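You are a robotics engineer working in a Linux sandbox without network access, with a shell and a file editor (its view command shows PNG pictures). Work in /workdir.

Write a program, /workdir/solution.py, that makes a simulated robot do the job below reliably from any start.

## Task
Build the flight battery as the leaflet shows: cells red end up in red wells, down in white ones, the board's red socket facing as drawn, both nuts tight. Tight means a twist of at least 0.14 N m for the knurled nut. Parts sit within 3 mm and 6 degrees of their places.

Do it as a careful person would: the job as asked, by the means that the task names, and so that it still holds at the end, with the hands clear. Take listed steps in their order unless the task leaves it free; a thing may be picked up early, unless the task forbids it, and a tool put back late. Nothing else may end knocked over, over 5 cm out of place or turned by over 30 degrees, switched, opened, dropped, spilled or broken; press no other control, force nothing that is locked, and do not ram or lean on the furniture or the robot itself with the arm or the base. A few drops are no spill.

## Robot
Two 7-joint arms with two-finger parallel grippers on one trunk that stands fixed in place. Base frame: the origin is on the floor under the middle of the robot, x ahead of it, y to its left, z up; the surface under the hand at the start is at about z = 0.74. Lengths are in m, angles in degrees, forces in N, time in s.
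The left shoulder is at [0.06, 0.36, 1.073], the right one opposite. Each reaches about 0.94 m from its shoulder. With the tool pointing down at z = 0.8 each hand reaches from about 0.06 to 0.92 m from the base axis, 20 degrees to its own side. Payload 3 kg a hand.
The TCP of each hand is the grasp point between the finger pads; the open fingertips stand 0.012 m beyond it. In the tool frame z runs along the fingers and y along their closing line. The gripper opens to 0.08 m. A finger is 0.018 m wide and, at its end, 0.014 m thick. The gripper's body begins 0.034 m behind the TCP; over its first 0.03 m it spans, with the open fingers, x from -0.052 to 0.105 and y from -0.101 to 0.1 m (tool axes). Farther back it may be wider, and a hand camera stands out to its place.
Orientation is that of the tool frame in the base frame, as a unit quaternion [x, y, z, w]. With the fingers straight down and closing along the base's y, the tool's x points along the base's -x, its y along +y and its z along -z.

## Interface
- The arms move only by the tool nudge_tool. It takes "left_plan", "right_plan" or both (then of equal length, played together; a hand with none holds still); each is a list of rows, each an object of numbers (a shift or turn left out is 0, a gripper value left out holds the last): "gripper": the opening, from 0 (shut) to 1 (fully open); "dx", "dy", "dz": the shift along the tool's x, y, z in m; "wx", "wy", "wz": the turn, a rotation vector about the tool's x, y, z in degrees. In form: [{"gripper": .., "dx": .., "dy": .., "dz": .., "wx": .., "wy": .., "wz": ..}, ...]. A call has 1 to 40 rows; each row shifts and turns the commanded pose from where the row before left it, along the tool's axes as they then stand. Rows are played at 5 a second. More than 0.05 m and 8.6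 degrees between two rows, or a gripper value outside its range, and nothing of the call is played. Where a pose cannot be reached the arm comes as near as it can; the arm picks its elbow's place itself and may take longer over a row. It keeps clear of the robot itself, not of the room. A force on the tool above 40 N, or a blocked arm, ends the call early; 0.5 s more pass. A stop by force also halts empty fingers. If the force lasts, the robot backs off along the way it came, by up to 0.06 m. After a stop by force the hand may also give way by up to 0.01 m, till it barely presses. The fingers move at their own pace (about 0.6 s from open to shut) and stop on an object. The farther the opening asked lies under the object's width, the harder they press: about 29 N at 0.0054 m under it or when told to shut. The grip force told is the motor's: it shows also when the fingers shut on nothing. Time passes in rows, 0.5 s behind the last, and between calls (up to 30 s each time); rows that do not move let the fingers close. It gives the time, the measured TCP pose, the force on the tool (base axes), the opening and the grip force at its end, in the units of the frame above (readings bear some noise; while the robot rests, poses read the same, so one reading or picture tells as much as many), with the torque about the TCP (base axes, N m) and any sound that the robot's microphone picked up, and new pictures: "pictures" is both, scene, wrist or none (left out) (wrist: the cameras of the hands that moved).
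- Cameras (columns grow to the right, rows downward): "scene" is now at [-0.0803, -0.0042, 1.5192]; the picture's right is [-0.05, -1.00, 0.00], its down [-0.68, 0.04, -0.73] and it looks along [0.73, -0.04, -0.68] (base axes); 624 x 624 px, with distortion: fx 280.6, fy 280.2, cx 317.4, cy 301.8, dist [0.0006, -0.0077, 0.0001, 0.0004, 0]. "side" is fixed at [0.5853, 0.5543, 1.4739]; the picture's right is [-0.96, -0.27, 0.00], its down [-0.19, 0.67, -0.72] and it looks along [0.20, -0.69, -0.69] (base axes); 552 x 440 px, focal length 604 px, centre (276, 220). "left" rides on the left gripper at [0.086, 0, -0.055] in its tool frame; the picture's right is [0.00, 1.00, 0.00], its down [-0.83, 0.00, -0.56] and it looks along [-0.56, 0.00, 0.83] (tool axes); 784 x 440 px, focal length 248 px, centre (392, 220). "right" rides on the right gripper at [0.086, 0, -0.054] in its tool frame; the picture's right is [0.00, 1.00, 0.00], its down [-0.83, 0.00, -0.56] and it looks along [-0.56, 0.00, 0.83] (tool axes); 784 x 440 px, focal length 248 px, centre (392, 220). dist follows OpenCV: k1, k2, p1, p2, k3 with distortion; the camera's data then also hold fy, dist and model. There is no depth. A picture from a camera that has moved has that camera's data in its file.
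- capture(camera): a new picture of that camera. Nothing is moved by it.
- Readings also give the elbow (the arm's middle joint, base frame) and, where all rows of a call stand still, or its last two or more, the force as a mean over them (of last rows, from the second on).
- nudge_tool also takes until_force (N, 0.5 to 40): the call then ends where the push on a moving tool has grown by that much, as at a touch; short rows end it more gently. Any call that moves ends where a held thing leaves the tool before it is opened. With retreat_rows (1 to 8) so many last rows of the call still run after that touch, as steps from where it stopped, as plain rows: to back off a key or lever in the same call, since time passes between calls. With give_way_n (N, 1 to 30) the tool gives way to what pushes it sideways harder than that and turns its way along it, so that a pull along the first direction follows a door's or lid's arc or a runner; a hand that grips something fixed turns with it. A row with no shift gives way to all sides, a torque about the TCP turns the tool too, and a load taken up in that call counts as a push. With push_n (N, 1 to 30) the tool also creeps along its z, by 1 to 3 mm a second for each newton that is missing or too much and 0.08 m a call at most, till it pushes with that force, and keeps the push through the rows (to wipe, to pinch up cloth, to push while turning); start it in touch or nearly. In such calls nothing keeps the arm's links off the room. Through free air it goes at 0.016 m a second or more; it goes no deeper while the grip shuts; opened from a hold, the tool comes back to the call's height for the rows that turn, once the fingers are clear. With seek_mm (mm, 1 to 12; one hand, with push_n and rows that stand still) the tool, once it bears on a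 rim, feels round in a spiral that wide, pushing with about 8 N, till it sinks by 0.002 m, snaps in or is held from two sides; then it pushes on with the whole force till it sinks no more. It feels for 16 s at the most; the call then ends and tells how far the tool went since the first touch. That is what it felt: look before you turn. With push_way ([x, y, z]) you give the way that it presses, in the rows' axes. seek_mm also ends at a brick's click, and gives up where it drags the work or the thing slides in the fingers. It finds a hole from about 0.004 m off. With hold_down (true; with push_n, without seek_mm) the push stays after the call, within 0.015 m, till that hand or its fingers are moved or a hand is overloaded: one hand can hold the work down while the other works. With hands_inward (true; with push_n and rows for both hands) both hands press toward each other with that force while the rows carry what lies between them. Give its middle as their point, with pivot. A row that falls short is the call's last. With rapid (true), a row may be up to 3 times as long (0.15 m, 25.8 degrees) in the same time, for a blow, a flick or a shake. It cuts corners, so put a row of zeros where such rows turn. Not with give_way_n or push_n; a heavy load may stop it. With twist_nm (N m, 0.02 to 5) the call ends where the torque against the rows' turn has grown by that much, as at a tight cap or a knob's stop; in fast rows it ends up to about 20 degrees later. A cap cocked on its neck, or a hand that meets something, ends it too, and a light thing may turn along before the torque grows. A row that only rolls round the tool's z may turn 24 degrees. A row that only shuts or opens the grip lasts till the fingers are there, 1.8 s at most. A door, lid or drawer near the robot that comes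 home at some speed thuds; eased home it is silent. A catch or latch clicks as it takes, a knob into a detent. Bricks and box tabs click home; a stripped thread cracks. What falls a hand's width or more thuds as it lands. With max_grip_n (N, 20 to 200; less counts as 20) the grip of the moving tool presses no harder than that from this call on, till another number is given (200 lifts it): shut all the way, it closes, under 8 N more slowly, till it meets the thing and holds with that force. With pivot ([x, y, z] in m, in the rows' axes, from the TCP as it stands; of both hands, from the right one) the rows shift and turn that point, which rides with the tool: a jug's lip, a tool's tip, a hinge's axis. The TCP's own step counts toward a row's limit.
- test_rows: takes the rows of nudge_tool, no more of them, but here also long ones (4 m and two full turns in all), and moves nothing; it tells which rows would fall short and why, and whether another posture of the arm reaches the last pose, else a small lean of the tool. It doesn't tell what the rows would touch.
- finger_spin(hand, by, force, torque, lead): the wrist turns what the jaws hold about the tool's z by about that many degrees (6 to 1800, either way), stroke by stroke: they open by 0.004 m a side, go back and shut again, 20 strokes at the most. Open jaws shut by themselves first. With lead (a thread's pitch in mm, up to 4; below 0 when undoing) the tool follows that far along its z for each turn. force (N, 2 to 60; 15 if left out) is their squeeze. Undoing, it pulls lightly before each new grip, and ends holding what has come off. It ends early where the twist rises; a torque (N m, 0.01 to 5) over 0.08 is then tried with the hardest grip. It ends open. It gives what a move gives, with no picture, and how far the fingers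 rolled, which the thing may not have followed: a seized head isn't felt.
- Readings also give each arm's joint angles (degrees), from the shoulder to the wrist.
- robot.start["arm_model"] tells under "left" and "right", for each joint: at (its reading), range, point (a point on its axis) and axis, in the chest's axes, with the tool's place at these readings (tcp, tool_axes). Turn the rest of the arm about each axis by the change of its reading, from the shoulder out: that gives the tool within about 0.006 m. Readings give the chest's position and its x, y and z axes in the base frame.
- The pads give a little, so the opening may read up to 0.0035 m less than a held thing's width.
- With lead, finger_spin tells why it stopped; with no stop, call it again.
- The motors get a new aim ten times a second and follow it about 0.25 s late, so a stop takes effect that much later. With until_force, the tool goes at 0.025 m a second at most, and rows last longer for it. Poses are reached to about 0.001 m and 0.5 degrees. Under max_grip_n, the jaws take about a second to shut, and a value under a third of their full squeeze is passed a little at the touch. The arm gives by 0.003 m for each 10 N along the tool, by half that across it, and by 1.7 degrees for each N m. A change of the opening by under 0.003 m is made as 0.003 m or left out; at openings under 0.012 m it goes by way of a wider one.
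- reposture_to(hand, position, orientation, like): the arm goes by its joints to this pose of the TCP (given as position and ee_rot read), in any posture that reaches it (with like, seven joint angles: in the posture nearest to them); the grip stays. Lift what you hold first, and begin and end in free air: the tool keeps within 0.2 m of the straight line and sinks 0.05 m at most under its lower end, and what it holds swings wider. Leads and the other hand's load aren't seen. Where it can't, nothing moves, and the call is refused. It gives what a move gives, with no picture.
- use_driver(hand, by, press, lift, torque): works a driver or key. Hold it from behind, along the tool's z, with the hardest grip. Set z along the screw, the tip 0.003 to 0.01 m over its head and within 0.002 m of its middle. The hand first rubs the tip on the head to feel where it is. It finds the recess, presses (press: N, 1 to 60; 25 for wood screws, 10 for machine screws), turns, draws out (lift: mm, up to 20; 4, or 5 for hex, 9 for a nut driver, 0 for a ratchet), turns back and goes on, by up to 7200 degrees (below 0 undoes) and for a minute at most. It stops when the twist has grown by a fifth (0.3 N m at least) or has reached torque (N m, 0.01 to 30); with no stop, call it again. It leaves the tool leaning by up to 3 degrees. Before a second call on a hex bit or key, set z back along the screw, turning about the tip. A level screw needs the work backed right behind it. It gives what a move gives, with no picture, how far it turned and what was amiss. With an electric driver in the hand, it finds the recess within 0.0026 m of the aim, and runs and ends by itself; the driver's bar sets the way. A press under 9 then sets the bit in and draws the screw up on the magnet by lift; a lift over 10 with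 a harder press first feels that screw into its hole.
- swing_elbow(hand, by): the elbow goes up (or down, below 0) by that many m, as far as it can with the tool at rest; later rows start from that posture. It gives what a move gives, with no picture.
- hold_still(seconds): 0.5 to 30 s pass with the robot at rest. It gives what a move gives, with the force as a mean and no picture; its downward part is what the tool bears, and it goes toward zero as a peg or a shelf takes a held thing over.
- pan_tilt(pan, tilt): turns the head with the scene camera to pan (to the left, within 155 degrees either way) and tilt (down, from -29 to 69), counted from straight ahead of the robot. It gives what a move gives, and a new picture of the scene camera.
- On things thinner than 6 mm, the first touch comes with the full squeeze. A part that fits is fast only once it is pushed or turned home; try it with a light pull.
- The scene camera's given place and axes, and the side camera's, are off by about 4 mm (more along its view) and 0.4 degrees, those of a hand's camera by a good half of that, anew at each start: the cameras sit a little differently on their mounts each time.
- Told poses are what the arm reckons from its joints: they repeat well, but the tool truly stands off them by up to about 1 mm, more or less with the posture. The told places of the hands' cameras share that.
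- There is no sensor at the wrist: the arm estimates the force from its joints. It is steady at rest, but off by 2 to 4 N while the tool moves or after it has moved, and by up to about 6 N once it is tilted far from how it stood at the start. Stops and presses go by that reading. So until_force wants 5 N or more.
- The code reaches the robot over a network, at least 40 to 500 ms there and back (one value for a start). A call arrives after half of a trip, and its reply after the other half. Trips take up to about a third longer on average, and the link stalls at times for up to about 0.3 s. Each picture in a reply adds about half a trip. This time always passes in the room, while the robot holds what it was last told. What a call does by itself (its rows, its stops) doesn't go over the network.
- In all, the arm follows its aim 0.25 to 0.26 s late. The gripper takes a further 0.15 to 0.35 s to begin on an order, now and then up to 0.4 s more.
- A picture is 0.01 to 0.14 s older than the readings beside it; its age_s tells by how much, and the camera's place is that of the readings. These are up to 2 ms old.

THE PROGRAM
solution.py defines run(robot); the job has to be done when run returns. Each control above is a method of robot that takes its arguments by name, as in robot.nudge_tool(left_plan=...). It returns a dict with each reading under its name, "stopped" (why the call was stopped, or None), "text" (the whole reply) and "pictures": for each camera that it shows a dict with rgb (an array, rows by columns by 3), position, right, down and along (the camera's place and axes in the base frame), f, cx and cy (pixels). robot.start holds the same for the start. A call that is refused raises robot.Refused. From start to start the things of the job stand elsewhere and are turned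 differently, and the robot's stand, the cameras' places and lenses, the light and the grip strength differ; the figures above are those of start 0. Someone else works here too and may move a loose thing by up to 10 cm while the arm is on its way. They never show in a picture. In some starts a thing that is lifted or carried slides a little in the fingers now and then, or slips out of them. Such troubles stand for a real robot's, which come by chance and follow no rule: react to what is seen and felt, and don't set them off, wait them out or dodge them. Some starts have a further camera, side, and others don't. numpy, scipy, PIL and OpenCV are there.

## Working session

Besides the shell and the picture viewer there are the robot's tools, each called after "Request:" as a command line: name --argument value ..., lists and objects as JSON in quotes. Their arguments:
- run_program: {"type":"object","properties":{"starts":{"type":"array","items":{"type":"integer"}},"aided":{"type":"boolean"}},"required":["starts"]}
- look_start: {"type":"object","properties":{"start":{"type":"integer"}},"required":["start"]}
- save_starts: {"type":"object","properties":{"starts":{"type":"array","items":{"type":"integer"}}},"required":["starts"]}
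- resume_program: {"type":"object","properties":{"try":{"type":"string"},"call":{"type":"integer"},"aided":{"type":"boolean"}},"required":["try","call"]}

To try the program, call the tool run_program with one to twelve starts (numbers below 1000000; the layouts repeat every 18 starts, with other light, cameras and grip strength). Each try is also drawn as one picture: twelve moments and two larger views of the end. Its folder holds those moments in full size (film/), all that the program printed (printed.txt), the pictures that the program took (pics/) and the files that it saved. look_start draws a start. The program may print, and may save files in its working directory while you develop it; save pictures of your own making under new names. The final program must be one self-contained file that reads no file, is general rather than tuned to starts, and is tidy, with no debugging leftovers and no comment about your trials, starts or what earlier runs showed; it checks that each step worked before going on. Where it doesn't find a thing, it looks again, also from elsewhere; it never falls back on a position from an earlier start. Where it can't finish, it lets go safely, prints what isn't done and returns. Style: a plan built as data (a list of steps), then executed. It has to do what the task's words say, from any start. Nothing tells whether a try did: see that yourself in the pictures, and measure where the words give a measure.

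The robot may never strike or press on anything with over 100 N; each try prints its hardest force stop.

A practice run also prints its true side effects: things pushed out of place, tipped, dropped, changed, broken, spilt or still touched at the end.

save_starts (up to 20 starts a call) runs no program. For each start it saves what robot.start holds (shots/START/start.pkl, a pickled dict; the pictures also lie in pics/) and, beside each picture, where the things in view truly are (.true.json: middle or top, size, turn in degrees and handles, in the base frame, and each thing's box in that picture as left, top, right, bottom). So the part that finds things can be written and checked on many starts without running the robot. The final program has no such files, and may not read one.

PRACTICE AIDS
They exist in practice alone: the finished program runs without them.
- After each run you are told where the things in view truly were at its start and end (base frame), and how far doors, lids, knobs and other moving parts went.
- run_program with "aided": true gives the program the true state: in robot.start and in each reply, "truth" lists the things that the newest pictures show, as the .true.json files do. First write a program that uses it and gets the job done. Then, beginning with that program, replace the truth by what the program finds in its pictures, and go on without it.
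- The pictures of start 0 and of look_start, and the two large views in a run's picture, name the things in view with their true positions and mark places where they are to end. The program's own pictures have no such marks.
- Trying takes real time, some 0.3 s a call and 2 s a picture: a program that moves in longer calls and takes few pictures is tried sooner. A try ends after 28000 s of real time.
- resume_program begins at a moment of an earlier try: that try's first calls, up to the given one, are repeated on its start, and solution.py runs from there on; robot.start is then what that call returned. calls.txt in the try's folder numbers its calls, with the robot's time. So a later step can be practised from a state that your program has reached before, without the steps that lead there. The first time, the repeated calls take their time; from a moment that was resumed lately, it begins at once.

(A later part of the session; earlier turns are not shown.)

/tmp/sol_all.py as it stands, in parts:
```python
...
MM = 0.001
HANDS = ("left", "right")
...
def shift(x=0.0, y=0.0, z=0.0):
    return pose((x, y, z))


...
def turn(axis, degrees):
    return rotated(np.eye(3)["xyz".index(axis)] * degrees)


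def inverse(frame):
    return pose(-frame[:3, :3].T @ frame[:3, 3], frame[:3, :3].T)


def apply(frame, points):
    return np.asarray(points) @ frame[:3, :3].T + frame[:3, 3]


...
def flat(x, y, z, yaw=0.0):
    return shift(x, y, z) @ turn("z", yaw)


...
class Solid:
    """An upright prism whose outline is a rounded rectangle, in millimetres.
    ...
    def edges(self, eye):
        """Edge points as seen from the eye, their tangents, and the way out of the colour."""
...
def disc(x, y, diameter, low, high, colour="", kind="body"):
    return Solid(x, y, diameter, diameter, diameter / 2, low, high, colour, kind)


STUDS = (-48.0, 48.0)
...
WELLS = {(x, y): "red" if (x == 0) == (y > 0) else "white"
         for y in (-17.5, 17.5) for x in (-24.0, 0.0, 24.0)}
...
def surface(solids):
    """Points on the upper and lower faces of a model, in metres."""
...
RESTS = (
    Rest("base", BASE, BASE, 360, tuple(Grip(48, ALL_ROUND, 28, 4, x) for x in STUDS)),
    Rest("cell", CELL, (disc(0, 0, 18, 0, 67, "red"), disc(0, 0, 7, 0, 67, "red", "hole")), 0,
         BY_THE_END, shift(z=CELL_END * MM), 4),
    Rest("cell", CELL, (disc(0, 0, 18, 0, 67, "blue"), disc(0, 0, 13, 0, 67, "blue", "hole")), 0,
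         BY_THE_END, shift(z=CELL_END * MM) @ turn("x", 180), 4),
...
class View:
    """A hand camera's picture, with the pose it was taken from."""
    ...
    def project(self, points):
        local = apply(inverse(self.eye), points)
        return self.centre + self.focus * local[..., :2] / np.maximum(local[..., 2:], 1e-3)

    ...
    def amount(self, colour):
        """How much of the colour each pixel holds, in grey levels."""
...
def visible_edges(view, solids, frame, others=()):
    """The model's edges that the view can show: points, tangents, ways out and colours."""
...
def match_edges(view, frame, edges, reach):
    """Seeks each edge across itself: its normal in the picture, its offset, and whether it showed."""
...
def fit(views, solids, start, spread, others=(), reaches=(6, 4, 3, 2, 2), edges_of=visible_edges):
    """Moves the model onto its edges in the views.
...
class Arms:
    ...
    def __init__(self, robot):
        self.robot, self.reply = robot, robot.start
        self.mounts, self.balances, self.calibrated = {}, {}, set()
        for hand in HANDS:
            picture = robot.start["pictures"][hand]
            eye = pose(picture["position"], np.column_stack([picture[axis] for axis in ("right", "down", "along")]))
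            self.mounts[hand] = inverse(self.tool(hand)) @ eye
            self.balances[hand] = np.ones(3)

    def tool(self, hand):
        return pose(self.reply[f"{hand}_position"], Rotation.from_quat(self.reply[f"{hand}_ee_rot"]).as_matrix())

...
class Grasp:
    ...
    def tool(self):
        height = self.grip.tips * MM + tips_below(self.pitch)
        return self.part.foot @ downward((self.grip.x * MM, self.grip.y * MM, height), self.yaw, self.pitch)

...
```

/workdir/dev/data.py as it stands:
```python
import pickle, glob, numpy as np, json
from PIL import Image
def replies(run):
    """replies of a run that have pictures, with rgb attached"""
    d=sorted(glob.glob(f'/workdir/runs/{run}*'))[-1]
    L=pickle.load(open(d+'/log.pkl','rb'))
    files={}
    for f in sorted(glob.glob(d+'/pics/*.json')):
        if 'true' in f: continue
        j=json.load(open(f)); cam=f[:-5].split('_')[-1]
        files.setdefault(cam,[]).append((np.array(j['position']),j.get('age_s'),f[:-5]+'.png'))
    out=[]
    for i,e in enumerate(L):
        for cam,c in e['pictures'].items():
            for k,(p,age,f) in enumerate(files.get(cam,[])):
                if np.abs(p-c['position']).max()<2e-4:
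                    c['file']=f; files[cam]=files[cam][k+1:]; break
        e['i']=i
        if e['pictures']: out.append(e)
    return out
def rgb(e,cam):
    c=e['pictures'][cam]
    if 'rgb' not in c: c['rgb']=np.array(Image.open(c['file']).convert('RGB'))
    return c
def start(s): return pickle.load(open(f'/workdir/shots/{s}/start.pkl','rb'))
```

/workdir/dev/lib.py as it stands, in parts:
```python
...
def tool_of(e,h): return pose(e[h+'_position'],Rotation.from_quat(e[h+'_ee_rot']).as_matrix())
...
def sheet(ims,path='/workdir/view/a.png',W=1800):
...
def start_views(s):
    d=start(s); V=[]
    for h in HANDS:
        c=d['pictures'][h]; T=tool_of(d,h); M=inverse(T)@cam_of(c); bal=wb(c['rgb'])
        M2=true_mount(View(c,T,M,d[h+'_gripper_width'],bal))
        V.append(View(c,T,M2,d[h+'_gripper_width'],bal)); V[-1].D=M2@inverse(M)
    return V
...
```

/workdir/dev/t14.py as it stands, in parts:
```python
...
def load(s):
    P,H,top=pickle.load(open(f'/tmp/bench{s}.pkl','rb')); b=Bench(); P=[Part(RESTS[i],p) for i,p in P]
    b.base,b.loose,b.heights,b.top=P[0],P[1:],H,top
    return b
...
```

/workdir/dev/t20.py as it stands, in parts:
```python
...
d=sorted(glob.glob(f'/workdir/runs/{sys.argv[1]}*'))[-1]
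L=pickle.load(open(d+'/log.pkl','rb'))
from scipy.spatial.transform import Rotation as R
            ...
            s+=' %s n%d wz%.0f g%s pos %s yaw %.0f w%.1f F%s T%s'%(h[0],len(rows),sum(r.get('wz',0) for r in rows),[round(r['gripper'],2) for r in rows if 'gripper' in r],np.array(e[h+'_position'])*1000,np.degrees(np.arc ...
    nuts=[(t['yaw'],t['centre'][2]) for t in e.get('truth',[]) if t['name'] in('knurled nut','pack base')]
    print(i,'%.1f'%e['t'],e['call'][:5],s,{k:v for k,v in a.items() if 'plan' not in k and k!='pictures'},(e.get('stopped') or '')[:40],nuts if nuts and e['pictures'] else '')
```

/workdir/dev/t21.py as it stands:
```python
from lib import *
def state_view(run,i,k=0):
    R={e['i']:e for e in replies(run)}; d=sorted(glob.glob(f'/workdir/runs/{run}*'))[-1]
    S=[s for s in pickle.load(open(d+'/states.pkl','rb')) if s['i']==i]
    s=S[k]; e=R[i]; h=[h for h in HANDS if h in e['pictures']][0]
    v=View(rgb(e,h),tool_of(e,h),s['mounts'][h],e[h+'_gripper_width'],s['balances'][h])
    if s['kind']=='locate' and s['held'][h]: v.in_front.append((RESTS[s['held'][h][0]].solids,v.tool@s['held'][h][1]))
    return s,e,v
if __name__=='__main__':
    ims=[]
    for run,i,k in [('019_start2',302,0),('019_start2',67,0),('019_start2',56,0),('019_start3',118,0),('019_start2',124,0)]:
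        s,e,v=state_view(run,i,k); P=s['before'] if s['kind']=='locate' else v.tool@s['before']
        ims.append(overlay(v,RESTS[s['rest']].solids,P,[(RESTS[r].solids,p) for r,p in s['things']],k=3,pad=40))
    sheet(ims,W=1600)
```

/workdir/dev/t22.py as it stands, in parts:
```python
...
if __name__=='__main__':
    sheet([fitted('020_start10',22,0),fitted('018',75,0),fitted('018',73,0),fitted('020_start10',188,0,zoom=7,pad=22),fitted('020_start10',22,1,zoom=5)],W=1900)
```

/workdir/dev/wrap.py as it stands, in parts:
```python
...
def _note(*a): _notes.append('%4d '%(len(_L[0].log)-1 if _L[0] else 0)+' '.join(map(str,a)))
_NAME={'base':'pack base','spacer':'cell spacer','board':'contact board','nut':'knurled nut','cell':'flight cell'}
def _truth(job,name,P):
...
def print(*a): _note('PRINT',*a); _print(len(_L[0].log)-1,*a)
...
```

View /workdir/start0/pics/000_side.png

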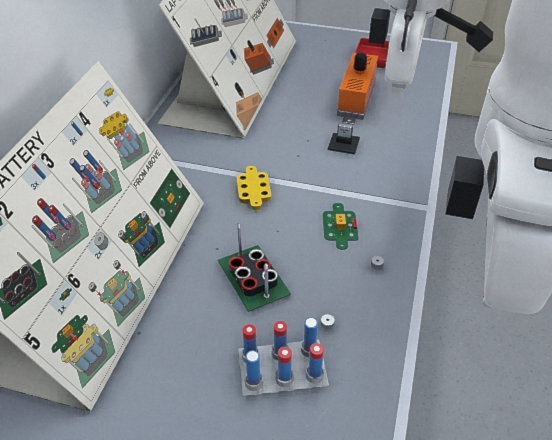

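```bash
cd /workdir/dev; cat > t23.py <<'E'
from t21 import *
R={e['i']:e for e in replies('020_start10')}
for i in (20,49,47,max(R)):
    print(i)
    for t in R[i]['truth']:
        if t['name'] in('flight cell','pack base','knurled nut','cell spacer','contact board'): print({k:v for k,v in t.items() if k not in('box','boxes')})
E
python3 t23.py | cut -c1-260; grep -h "foot_top_z" -A3 /workdir/runs/020_start10/pics/*.true.json | head -3
```

```text
20
{'name': 'pack base', 'centre': [0.705, 0.077, 0.78], 'size': [0.118, 0.074, 0.08], 'yaw': -89.0, 'tilt': 0, 'foot_top_z': [0.74, 0.82]}
{'name': 'flight cell', 'centre': [0.688, 0.1, 0.867], 'size': [0.018, 0.018, 0.065], 'yaw': -97.0, 'tilt': 1, 'foot_top_z': [0.835, 0.9]}
{'name': 'flight cell', 'centre': [0.723, 0.272, 0.776], 'size': [0.018, 0.018, 0.065], 'yaw': -71.0, 'tilt': 180, 'foot_top_z': [0.744, 0.809]}
{'name': 'flight cell', 'centre': [0.78, 0.286, 0.776], 'size': [0.018, 0.018, 0.065], 'yaw': -21.0, 'tilt': 0, 'foot_top_z': [0.744, 0.809]}
{'name': 'flight cell', 'centre': [0.759, 0.25, 0.776], 'size': [0.018, 0.018, 0.065], 'yaw': 29.0, 'tilt': 0, 'foot_top_z': [0.744, 0.809]}
{'name': 'flight cell', 'centre': [0.816, 0.265, 0.776], 'size': [0.018, 0.018, 0.065], 'yaw': 79.0, 'tilt': 180, 'foot_top_z': [0.744, 0.809]}
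{'name': 'flight cell', 'centre': [0.795, 0.229, 0.776], 'size': [0.018, 0.018, 0.065], 'yaw': 129.0, 'tilt': 0, 'foot_top_z': [0.744, 0.809]}
{'name': 'cell spacer', 'centre': [0.763, -0.038, 0.746], 'size': [0.112, 0.058, 0.011], 'yaw': -22.0, 'tilt': 0, 'foot_top_z': [0.74, 0.751]}
{'name': 'contact board', 'centre': [0.647, -0.198, 0.748], 'size': [0.114, 0.058, 0.017], 'yaw': 172.0, 'tilt': 0, 'foot_top_z': [0.74, 0.757]}
{'name': 'knurled nut', 'centre': [0.632, -0.031, 0.746], 'size': [0.019, 0.02, 0.013], 'yaw': -101.0, 'tilt': 0, 'foot_top_z': [0.74, 0.753]}
{'name': 'knurled nut', 'centre': [0.651, 0.166, 0.746], 'size': [0.019, 0.02, 0.013], 'yaw': -7.0, 'tilt': 0, 'foot_top_z': [0.74, 0.753]}
49
{'name': 'pack base', 'centre': [0.706, 0.076, 0.78], 'size': [0.118, 0.074, 0.08], 'yaw': -90.0, 'tilt': 0, 'foot_top_z': [0.74, 0.82]}
{'name': 'flight cell', 'centre': [0.689, 0.1, 0.777], 'size': [0.018, 0.018, 0.065], 'yaw': -113.0, 'tilt': 0, 'foot_top_z': [0.745, 0.81]}
{'name': 'flight cell', 'centre': [0.723, 0.272, 0.776], 'size': [0.018, 0.018, 0.065], 'yaw': -71.0, 'tilt': 180, 'foot_top_z': [0.744, 0.809]}
{'name': 'flight cell', 'centre': [0.78, 0.286, 0.776], 'size': [0.018, 0.018, 0.065], 'yaw': -21.0, 'tilt': 0, 'foot_top_z': [0.744, 0.809]}
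{'name': 'flight cell', 'centre': [0.759, 0.25, 0.776], 'size': [0.018, 0.018, 0.065], 'yaw': 29.0, 'tilt': 0, 'foot_top_z': [0.744, 0.809]}
{'name': 'flight cell', 'centre': [0.816, 0.265, 0.776], 'size': [0.018, 0.018, 0.065], 'yaw': 79.0, 'tilt': 180, 'foot_top_z': [0.744, 0.809]}
{'name': 'flight cell', 'centre': [0.795, 0.229, 0.776], 'size': [0.018, 0.018, 0.065], 'yaw': 129.0, 'tilt': 0, 'foot_top_z': [0.744, 0.809]}
{'name': 'cell spacer', 'centre': [0.763, -0.038, 0.746], 'size': [0.112, 0.058, 0.011], 'yaw': -22.0, 'tilt': 0, 'foot_top_z': [0.74, 0.751]}
{'name': 'contact board', 'centre': [0.647, -0.198, 0.748], 'size': [0.114, 0.058, 0.017], 'yaw': 172.0, 'tilt': 0, 'foot_top_z': [0.74, 0.757]}
{'name': 'knurled nut', 'centre': [0.632, -0.031, 0.746], 'size': [0.019, 0.02, 0.013], 'yaw': -101.0, 'tilt': 0, 'foot_top_z': [0.74, 0.753]}
{'name': 'knurled nut', 'centre': [0.651, 0.166, 0.746], 'size': [0.019, 0.02, 0.013], 'yaw': -7.0, 'tilt': 0, 'foot_top_z': [0.74, 0.753]}
47
{'name': 'pack base', 'centre': [0.706, 0.076, 0.78], 'size': [0.118, 0.074, 0.08], 'yaw': -90.0, 'tilt': 0, 'foot_top_z': [0.74, 0.82]}
{'name': 'flight cell', 'centre': [0.689, 0.101, 0.778], 'size': [0.018, 0.018, 0.065], 'yaw': -113.0, 'tilt': 1, 'foot_top_z': [0.745, 0.81]}
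{'name': 'flight cell', 'centre': [0.723, 0.272, 0.776], 'size': [0.018, 0.018, 0.065], 'yaw': -71.0, 'tilt': 180, 'foot_top_z': [0.744, 0.809]}
{'name': 'flight cell', 'centre': [0.78, 0.286, 0.776], 'size': [0.018, 0.018, 0.065], 'yaw': -21.0, 'tilt': 0, 'foot_top_z': [0.744, 0.809]}
{'name': 'flight cell', 'centre': [0.759, 0.25, 0.776], 'size': [0.018, 0.018, 0.065], 'yaw': 29.0, 'tilt': 0, 'foot_top_z': [0.744, 0.809]}
{'name': 'flight cell', 'centre': [0.816, 0.265, 0.776], 'size': [0.018, 0.018, 0.065], 'yaw': 79.0, 'tilt': 180, 'foot_top_z': [0.744, 0.809]}
{'name': 'flight cell', 'centre': [0.795, 0.229, 0.776], 'size': [0.018, 0.018, 0.065], 'yaw': 129.0, 'tilt': 0, 'foot_top_z': [0.744, 0.809]}
{'name': 'cell spacer', 'centre': [0.763, -0.038, 0.746], 'size': [0.112, 0.058, 0.011], 'yaw': -22.0, 'tilt': 0, 'foot_top_z': [0.74, 0.751]}
{'name': 'contact board', 'centre': [0.647, -0.198, 0.748], 'size': [0.114, 0.058, 0.017], 'yaw': 172.0, 'tilt': 0, 'foot_top_z': [0.74, 0.757]}
{'name': 'knurled nut', 'centre': [0.632, -0.031, 0.746], 'size': [0.019, 0.02, 0.013], 'yaw': -101.0, 'tilt': 0, 'foot_top_z': [0.74, 0.753]}
{'name': 'knurled nut', 'centre': [0.651, 0.166, 0.746], 'size': [0.019, 0.02, 0.013], 'yaw': -7.0, 'tilt': 0, 'foot_top_z': [0.74, 0.753]}
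305
{'name': 'pack base', 'centre': [0.708, 0.079, 0.78], 'size': [0.118, 0.074, 0.08], 'yaw': -93.0, 'tilt': 0, 'foot_top_z': [0.74, 0.821]}
{'name': 'flight cell', 'centre': [0.692, 0.104, 0.777], 'size': [0.018, 0.018, 0.065], 'yaw': -118.0, 'tilt': 0, 'foot_top_z': [0.745, 0.81]}
{'name': 'flight cell', 'centre': [0.69, 0.08, 0.778], 'size': [0.018, 0.018, 0.065], 'yaw': -104.0, 'tilt': 180, 'foot_top_z': [0.745, 0.81]}
{'name': 'flight cell', 'centre': [0.724, 0.054, 0.777], 'size': [0.018, 0.018, 0.065], 'yaw': 57.0, 'tilt': 180, 'foot_top_z': [0.745, 0.81]}
{'name': 'flight cell', 'centre': [0.725, 0.078, 0.777], 'size': [0.018, 0.018, 0.065], 'yaw': -82.0, 'tilt': 0, 'foot_top_z': [0.745, 0.81]}
{'name': 'flight cell', 'centre': [0.726, 0.102, 0.777], 'size': [0.018, 0.018, 0.065], 'yaw': 31.0, 'tilt': 179, 'foot_top_z': [0.745, 0.81]}
{'name': 'flight cell', 'centre': [0.689, 0.056, 0.778], 'size': [0.018, 0.018, 0.065], 'yaw': 111.0, 'tilt': 0, 'foot_top_z': [0.745, 0.81]}
{'name': 'cell spacer', 'centre': [0.707, 0.079, 0.806], 'size': [0.112, 0.058, 0.011], 'yaw': 87.0, 'tilt': 1, 'foot_top_z': [0.799, 0.813]}
{'name': 'contact board', 'centre': [0.708, 0.079, 0.82], 'size': [0.114, 0.058, 0.017], 'yaw': -93.0, 'tilt': 1, 'foot_top_z': [0.81, 0.83]}
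{'name': 'knurled nut', 'centre': [0.71, 0.126, 0.819], 'size': [0.019, 0.02, 0.013], 'yaw': 30.0, 'tilt': 0, 'foot_top_z': [0.813, 0.826]}
{'name': 'knurled nut', 'centre': [0.705, 0.031, 0.821], 'size': [0.019, 0.02, 0.013], 'yaw': -98.0, 'tilt': 0, 'foot_top_z': [0.814, 0.827]}grep: /workdir/runs/020_start10/pics/*.true.json: No such file or directory
```

```bash
cd /workdir/dev; cat > t24.py <<'E'
from t21 import *
def crop(run,i,k=0,z=7,pad=10):
    s,e,v=state_view(run,i,k); P=s['before'] if s['kind']=='locate' else v.tool@s['before']
    uv=v.project(apply(P,surface(RESTS[s['rest']].solids)))
    lo=np.maximum(uv.min(0)-pad,0).astype(int); hi=(uv.max(0)+pad).astype(int)
    return cv2.resize(v.rgb[lo[1]:hi[1],lo[0]:hi[0]].clip(0,255).astype(np.uint8),None,fx=z,fy=z,interpolation=cv2.INTER_CUBIC)
if __name__=='__main__':
    sheet([crop('020_start10',20),crop('020_start10',23,pad=20),crop('018',73),crop('018',75,pad=20)],W=1900)
E
python3 t24.py
```

```text
(no output)
```

View /workdir/view/a.png

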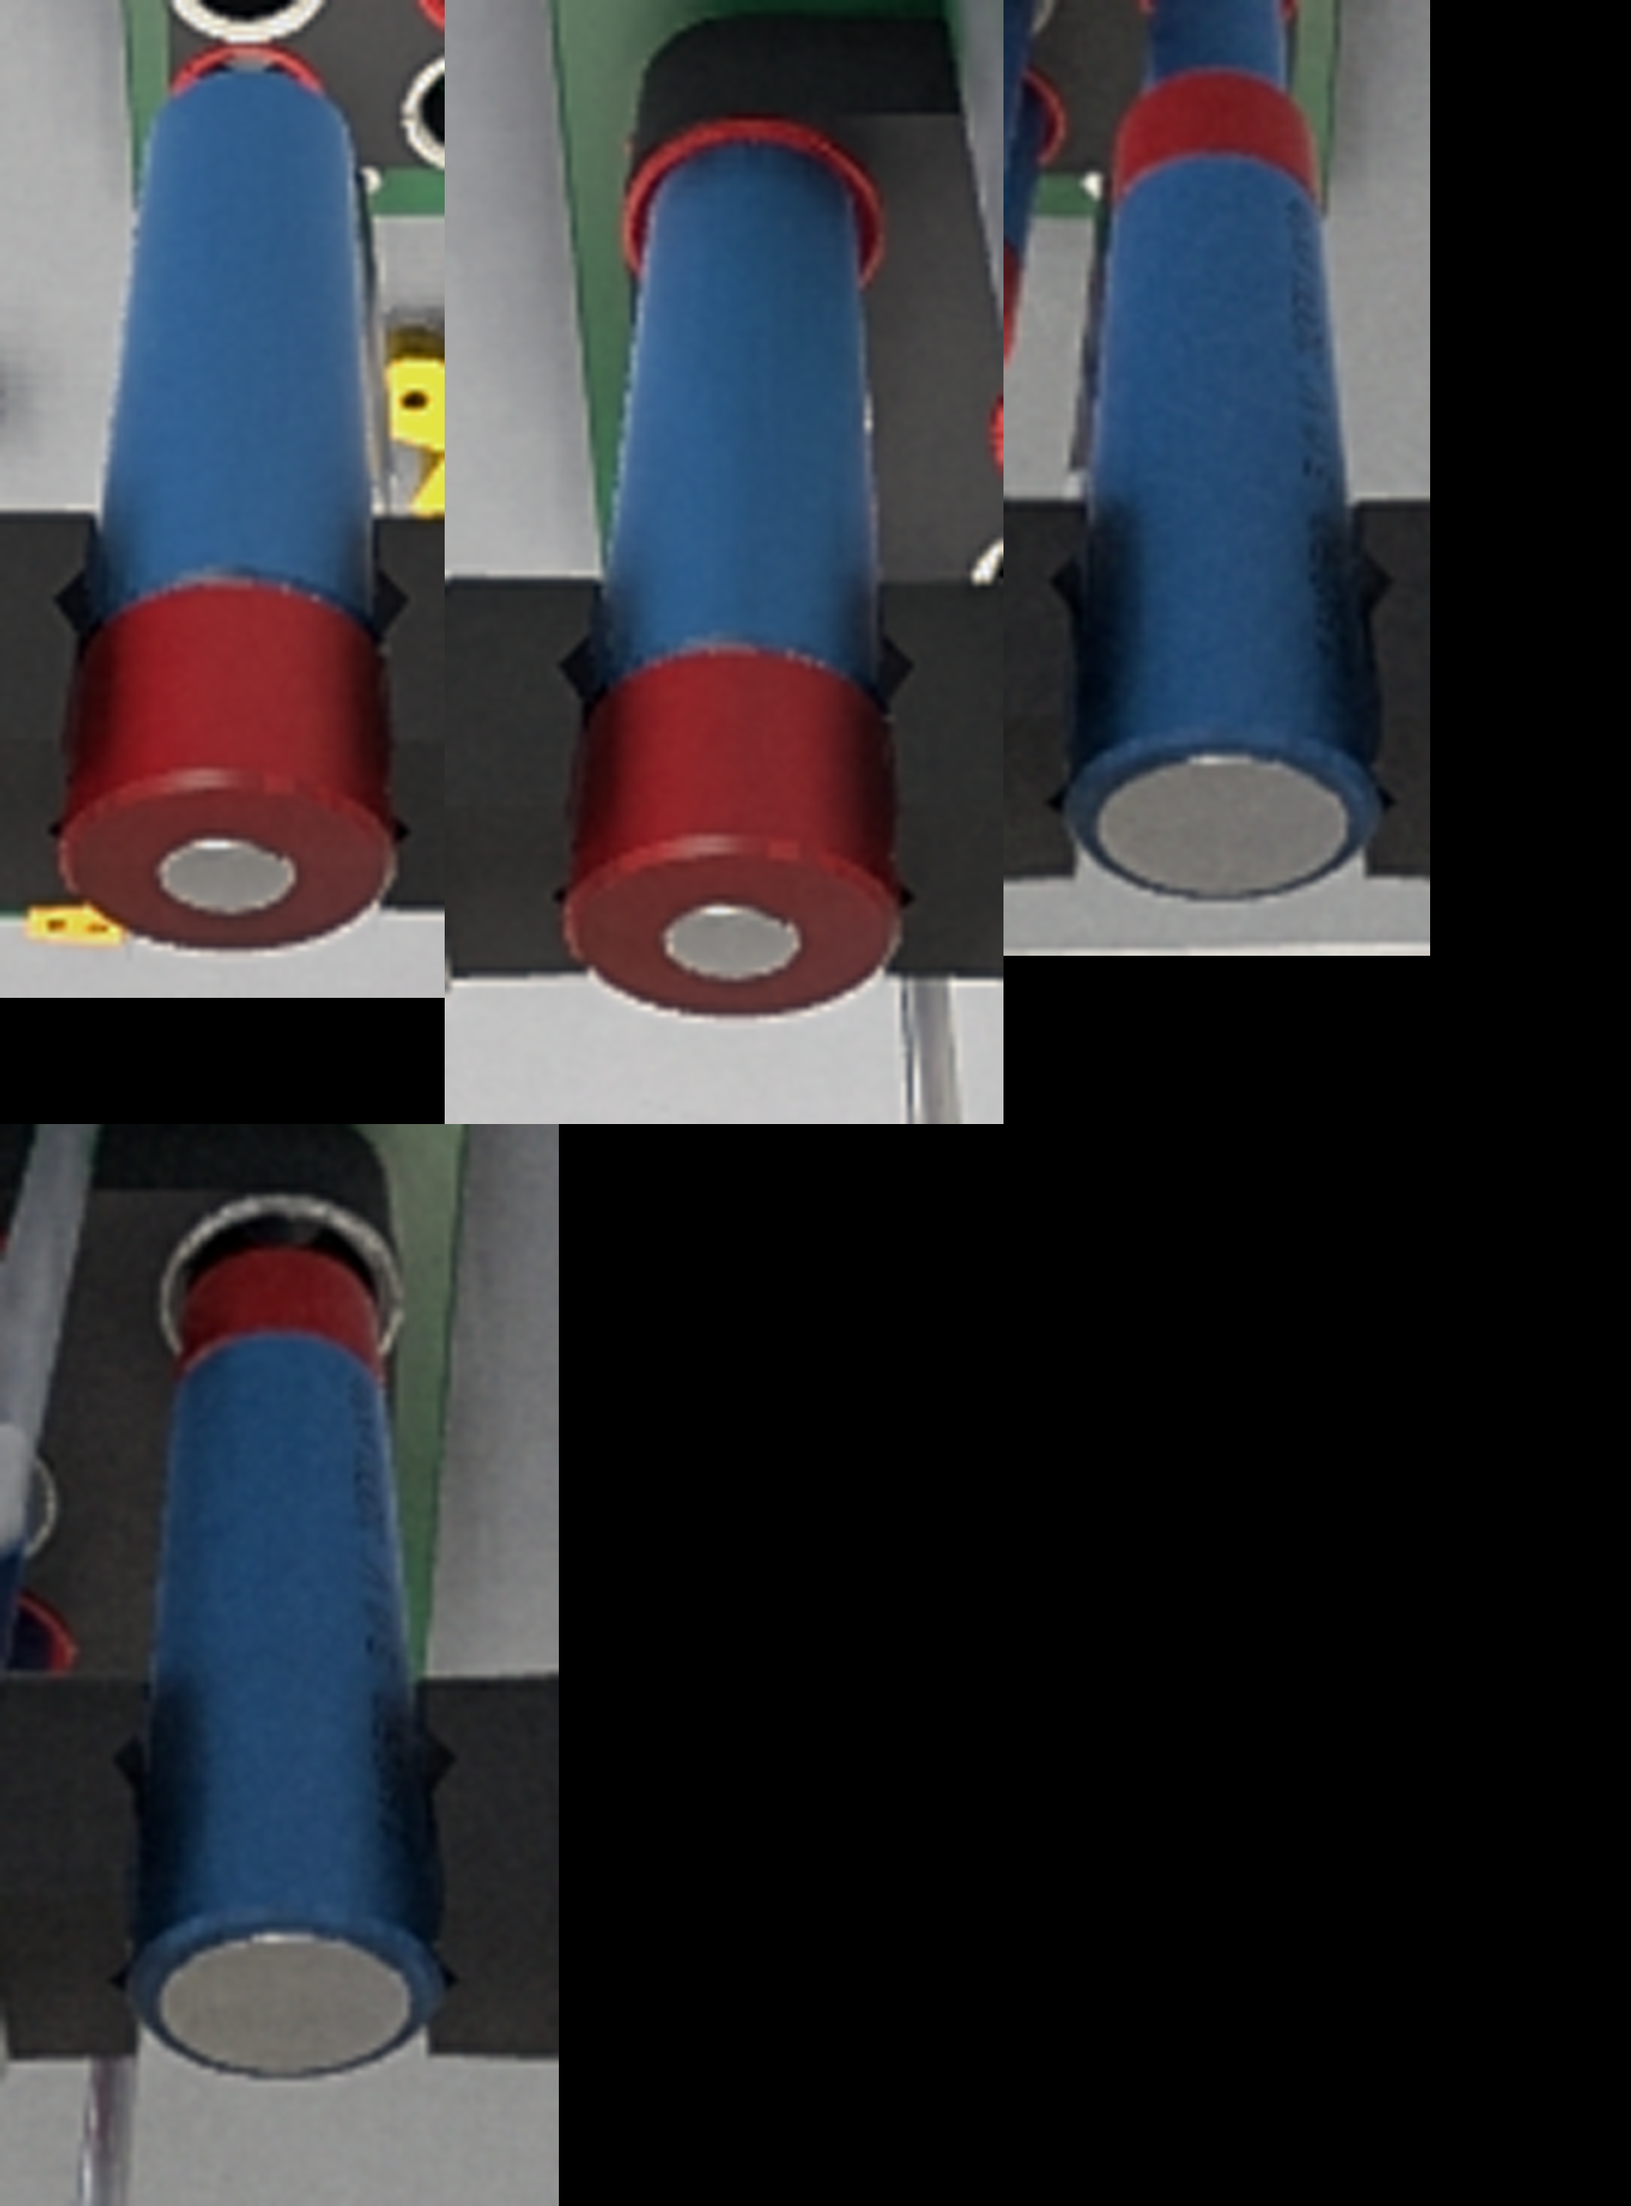

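```bash
cd /workdir/dev; cat > collect.py <<'E'
"""collects all close views of the aided runs with their truth into /tmp/close.pkl (no pixels)"""
from lib import *
out=[]
for d in sorted(glob.glob('/workdir/runs/0*')):
    run=d.split('/')[-1]
    if run<'018' or not glob.glob(d+'/states.pkl'): continue
    R={e['i']:e for e in replies(run)}; S=pickle.load(open(d+'/states.pkl','rb')); L=pickle.load(open(d+'/log.pkl','rb'))
    for s in S:
        e=R.get(s['i'])
        if e is None or 'truth' not in e: continue
        h=[h for h in HANDS if h in e['pictures']][0]
        out.append(dict(s,run=run,h=h,pic=e['pictures'][h],tool=tool_of(e,h),opening=e[h+'_gripper_width'],truth=e['truth'],args=e['args'],stopped=e['stopped']))
pickle.dump(out,open('/tmp/close.pkl','wb')); print(len(out))
E
python3 collect.py
cat > cal.py <<'E'
from lib import *
C=pickle.load(open('/tmp/close.pkl','rb'))
NAME={'base':'pack base','spacer':'cell spacer','board':'contact board','nut':'knurled nut','cell':'flight cell'}
def view_of(s):
    p=dict(s['pic']); p['rgb']=np.array(Image.open(p['file']).convert('RGB')); h=s['h']
    v=View(p,s['tool'],s['mounts'][h],s['opening'],s['balances'][h])
    if s['kind']=='locate' and s['held'][h]: v.in_front.append((RESTS[s['held'][h][0]].solids,v.tool@s['held'][h][1]))
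    return v
def before(s): return s['before'] if s['kind']=='locate' else s['tool']@s['before']
def others(s): return [(RESTS[r].solids,p) for r,p in s['things']]
def truth_of(s,name=None,P=None):
    name=name or RESTS[s['rest']].name; P=before(s) if P is None else P
    T=[t for t in s['truth'] if t['name']==NAME[name]]
    return min(T,key=lambda t:np.linalg.norm(np.array(t['centre'])-P[:3,3])) if T else None
def slim(v,P,solids,colours):
    for c in colours: v.amount(c)
    v.layers={c:v.layers[c] for c in colours}; v.rgb=np.broadcast_to(np.zeros(1,np.float32),v.rgb.shape); return v
def raw_edges(solids,eye): return np.vstack([s.edges(eye)[0] for s in solids if s.colour])
def calibrate(build,params,data,rounds=(4,3,2,2,2),sig=0.5):
    """data: list of dict(view,start,spread,others)"""
    names=list(params); x=np.array([params[n] for n in names],float); x0=x.copy()
    for reach in rounds:
        S=build(dict(zip(names,x))); H=np.eye(len(x))/3**2; g=-(x-x0)/3**2; qs=[]
        Sp=[build(dict(zip(names,x+1e-3*e))) for e in np.eye(len(x))]
        for d in data:
            v=d['view']; f=fit([v],S,d['start'],d['spread'],d['others'],(6,4,2,2)); d['fit']=f; qs.append(f.quality)
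            if f.count<20: continue
            F=f.pose; E=visible_edges(v,S,F,d['others']); n,off,ok=match_edges(v,F,E,reach)
            eye=apply(inverse(F),v.eye[:3,3])/MM; raw=raw_edges(S,eye)
            idx=np.linalg.norm(E[0][:,None]/MM-raw[None],axis=2)
            cols=np.concatenate([np.full(len(s.edges(eye)[0]),s.colour) for s in S if s.colour])
            idx=(idx+(E[3][:,None]!=cols[None])).argmin(1)
            try: D=[(raw_edges(s,eye)-raw)[idx]/1e-3*MM for s in Sp]
            except ValueError: continue
            pts=E[0]; here=v.project(apply(F,pts))
            def sl(nudge): return ((v.project(apply(F,pts+1e-3*nudge))-here)*n).sum(1)/1e-3
            A=np.column_stack([sl(q) for q in D])[ok]
            scale=np.array(d['spread'],float)*np.repeat([MM,np.pi/180],3)
            B=np.column_stack([sl(np.tile(a,(len(pts),1))*s) for a,s in zip(np.eye(3),scale[:3])]+[sl(np.cross(a,pts)*s) for a,s in zip(np.eye(3),scale[3:])])[ok]
            r=off[ok]; w=1/(1+(r/(reach/2))**2)**2
            ch=inverse(d['start'])@F; m=np.r_[ch[:3,3],Rotation.from_matrix(ch[:3,:3]).as_rotvec()]/scale
            BB=np.linalg.inv(B.T@(B*w[:,None])+np.eye(6)); AB=A.T@(B*w[:,None])
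            H+=A.T@(A*w[:,None])-AB@BB@AB.T; g+=A.T@(w*r)-AB@BB@(B.T@(w*r)-m)
        x+=np.linalg.solve(H,g)
        print('q %.3f'%np.mean(qs),' '.join('%s=%.2f'%p for p in zip(names,x)),flush=True)
    return dict(zip(names,x))
E
cat > t25.py <<'E'
from cal import *
data=[]
for s in C:
    if RESTS[s['rest']].name!='cell' or s['rest']==3: continue
    t=truth_of(s); P=before(s)
    if t is None or t['tilt'] not in(0,180) or np.linalg.norm(P[:2,3]-t['centre'][:2])>0.008: continue
    up=turn('x',t['tilt'])
    if s['kind']=='locate':
        if t['foot_top_z'][0]!=0.744: continue
        st=shift(*t['centre'][:2],0.7765)@up; sp=(1.2,1.2,0.15,0.05,0.05,0.01)
    else:
        st=shift(*t['centre'][:2],(t['centre'][2]+sum(t['foot_top_z']))/3)@up; sp=(1.2,1.2,0.3,0.15,0.15,0.01)
    data.append(dict(view=slim(view_of(s),0,0,('red','blue')),start=st,spread=sp,others=others(s),s=s,t=t))
    if len(data)>=330: break
print(len(data),sum(d['s']['kind']=='measure' for d in data))
def build(p): return (disc(0,0,p['Db'],p['lo'],p['band'],'blue'),disc(0,0,p['Dr'],p['band'],p['hi'],'red'),disc(0,0,p['Dp'],p['zp'],p['zp'],'red','hole'),disc(0,0,p['Dn'],p['zn'],p['zn'],'blue','hole'))
p0=dict(Db=17.9,lo=-31.8,band=20.6,Dr=18.2,hi=32.1,Dp=7,zp=32.6,Dn=14.2,zn=-32.5)
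for name,sel in(('held',[d for d in data if d['s']['kind']=='measure']),('standing',[d for d in data if d['s']['kind']!='measure']),('all',data)):
    print(name); calibrate(build,p0,sel,(3,2,2,2))
E
time python3 t25.py
```

```text
1286
199 108
held
q 0.770 Db=17.97 lo=-31.97 band=20.45 Dr=18.24 hi=31.75 Dp=7.33 zp=32.34 Dn=14.43 zn=-32.34
q 0.831 Db=18.01 lo=-31.98 band=20.40 Dr=18.24 hi=31.62 Dp=7.42 zp=32.25 Dn=14.49 zn=-32.30
q 0.836 Db=18.02 lo=-31.98 band=20.39 Dr=18.26 hi=31.56 Dp=7.46 zp=32.21 Dn=14.52 zn=-32.28
q 0.838 Db=18.03 lo=-31.97 band=20.38 Dr=18.27 hi=31.52 Dp=7.48 zp=32.19 Dn=14.54 zn=-32.26
standing
q 0.738 Db=17.99 lo=-31.56 band=20.19 Dr=18.01 hi=31.21 Dp=7.28 zp=31.83 Dn=14.37 zn=-31.70
q 0.783 Db=17.99 lo=-31.52 band=20.16 Dr=17.95 hi=31.20 Dp=7.30 zp=31.81 Dn=14.39 zn=-31.60
q 0.782 Db=17.99 lo=-31.50 band=20.16 Dr=17.92 hi=31.22 Dp=7.30 zp=31.82 Dn=14.40 zn=-31.56
q 0.782 Db=17.99 lo=-31.48 band=20.16 Dr=17.92 hi=31.22 Dp=7.30 zp=31.82 Dn=14.40 zn=-31.55
all
q 0.755 Db=17.92 lo=-31.96 band=20.33 Dr=17.95 hi=31.73 Dp=7.29 zp=32.27 Dn=14.34 zn=-32.25
q 0.804 Db=17.94 lo=-31.94 band=20.28 Dr=17.89 hi=31.62 Dp=7.35 zp=32.19 Dn=14.37 zn=-32.19
q 0.807 Db=17.96 lo=-31.91 band=20.26 Dr=17.88 hi=31.57 Dp=7.36 zp=32.16 Dn=14.40 zn=-32.13
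q 0.806 Db=17.96 lo=-31.87 band=20.26 Dr=17.87 hi=31.55 Dp=7.36 zp=32.15 Dn=14.41 zn=-32.09
real	0m39.781s
user	0m39.364s
sys	0m0.532s
```

```bash
cd /workdir/dev; cat > t26.py <<'E'
from cal import *
import random; random.seed(1)
data=[]
sel=[s for s in C if s['rest']==0 and s['kind']=='locate' and len([1 for r,p in s['things'] if r in(4,5) and p[2,3]>0.76])==0]
random.shuffle(sel)
for s in sel[:170]:
    t=truth_of(s); P=before(s)
    if t is None or t['tilt']!=0 or np.linalg.norm(P[:2,3]-t['centre'][:2])>0.008: continue
    st=flat(*t['centre'][:2],0.74,t['yaw']); sp=(1.2,1.2,0.3,0.05,0.05,1)
    data.append(dict(view=slim(view_of(s),0,0,('red','green','white')),start=st,spread=sp,others=others(s),s=s,t=t))
print(len(data))
def build(p): return (Solid(0,0,p['L'],p['W'],0,p['lo'],p['hi'],'green'),Solid(0,0,72,58,11,4,21),
   *(disc(x/24*p['px'],y/17.5*p['py'],p['D'+c[0]],21,p['z'+c[0]],c,'rim') for (x,y),c in WELLS.items()),*(disc(x,0,4,4,80) for x in STUDS))
calibrate(build,dict(L=117.4,W=73.5,lo=1,hi=4,px=24,py=17.5,Dr=23.4,Dw=23.4,zr=22,zw=22),data,(3,2,2,2))
E
time python3 t26.py
cat > t27.py <<'E'
from cal import *
ims=[]
def crop(s,z=4,pad=10):
    v=view_of(s); uv=v.project(apply(before(s),surface(RESTS[s['rest']].solids)))
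    lo=np.maximum(uv.min(0)-pad,0).astype(int); hi=(uv.max(0)+pad).astype(int)
    return cv2.resize(v.rgb[lo[1]:hi[1],lo[0]:hi[0]].clip(0,255).astype(np.uint8),None,fx=z,fy=z,interpolation=cv2.INTER_CUBIC)
if __name__=='__main__':
    B=[s for s in C if s['rest']==5]
    sheet([crop([s for s in B if s['kind']=='locate'][k],z=5) for k in (0,3)]+[crop([s for s in B if s['kind']=='measure'][k],z=3) for k in (0,9)],W=1700)
E
python3 t27.py
```

```text
165
q 0.884 L=117.26 W=73.30 lo=3.84 hi=4.49 px=23.96 py=17.44 Dr=23.49 Dw=23.35 zr=22.53 zw=22.92
q 0.927 L=117.35 W=73.34 lo=4.14 hi=4.38 px=23.99 py=17.45 Dr=23.53 Dw=23.37 zr=22.42 zw=22.90
q 0.930 L=117.40 W=73.36 lo=4.28 hi=4.34 px=24.00 py=17.45 Dr=23.54 Dw=23.38 zr=22.37 zw=22.90
q 0.931 L=117.41 W=73.36 lo=4.35 hi=4.33 px=24.00 py=17.45 Dr=23.54 Dw=23.38 zr=22.36 zw=22.90
real	0m30.434s
user	0m29.932s
sys	0m0.618s
```

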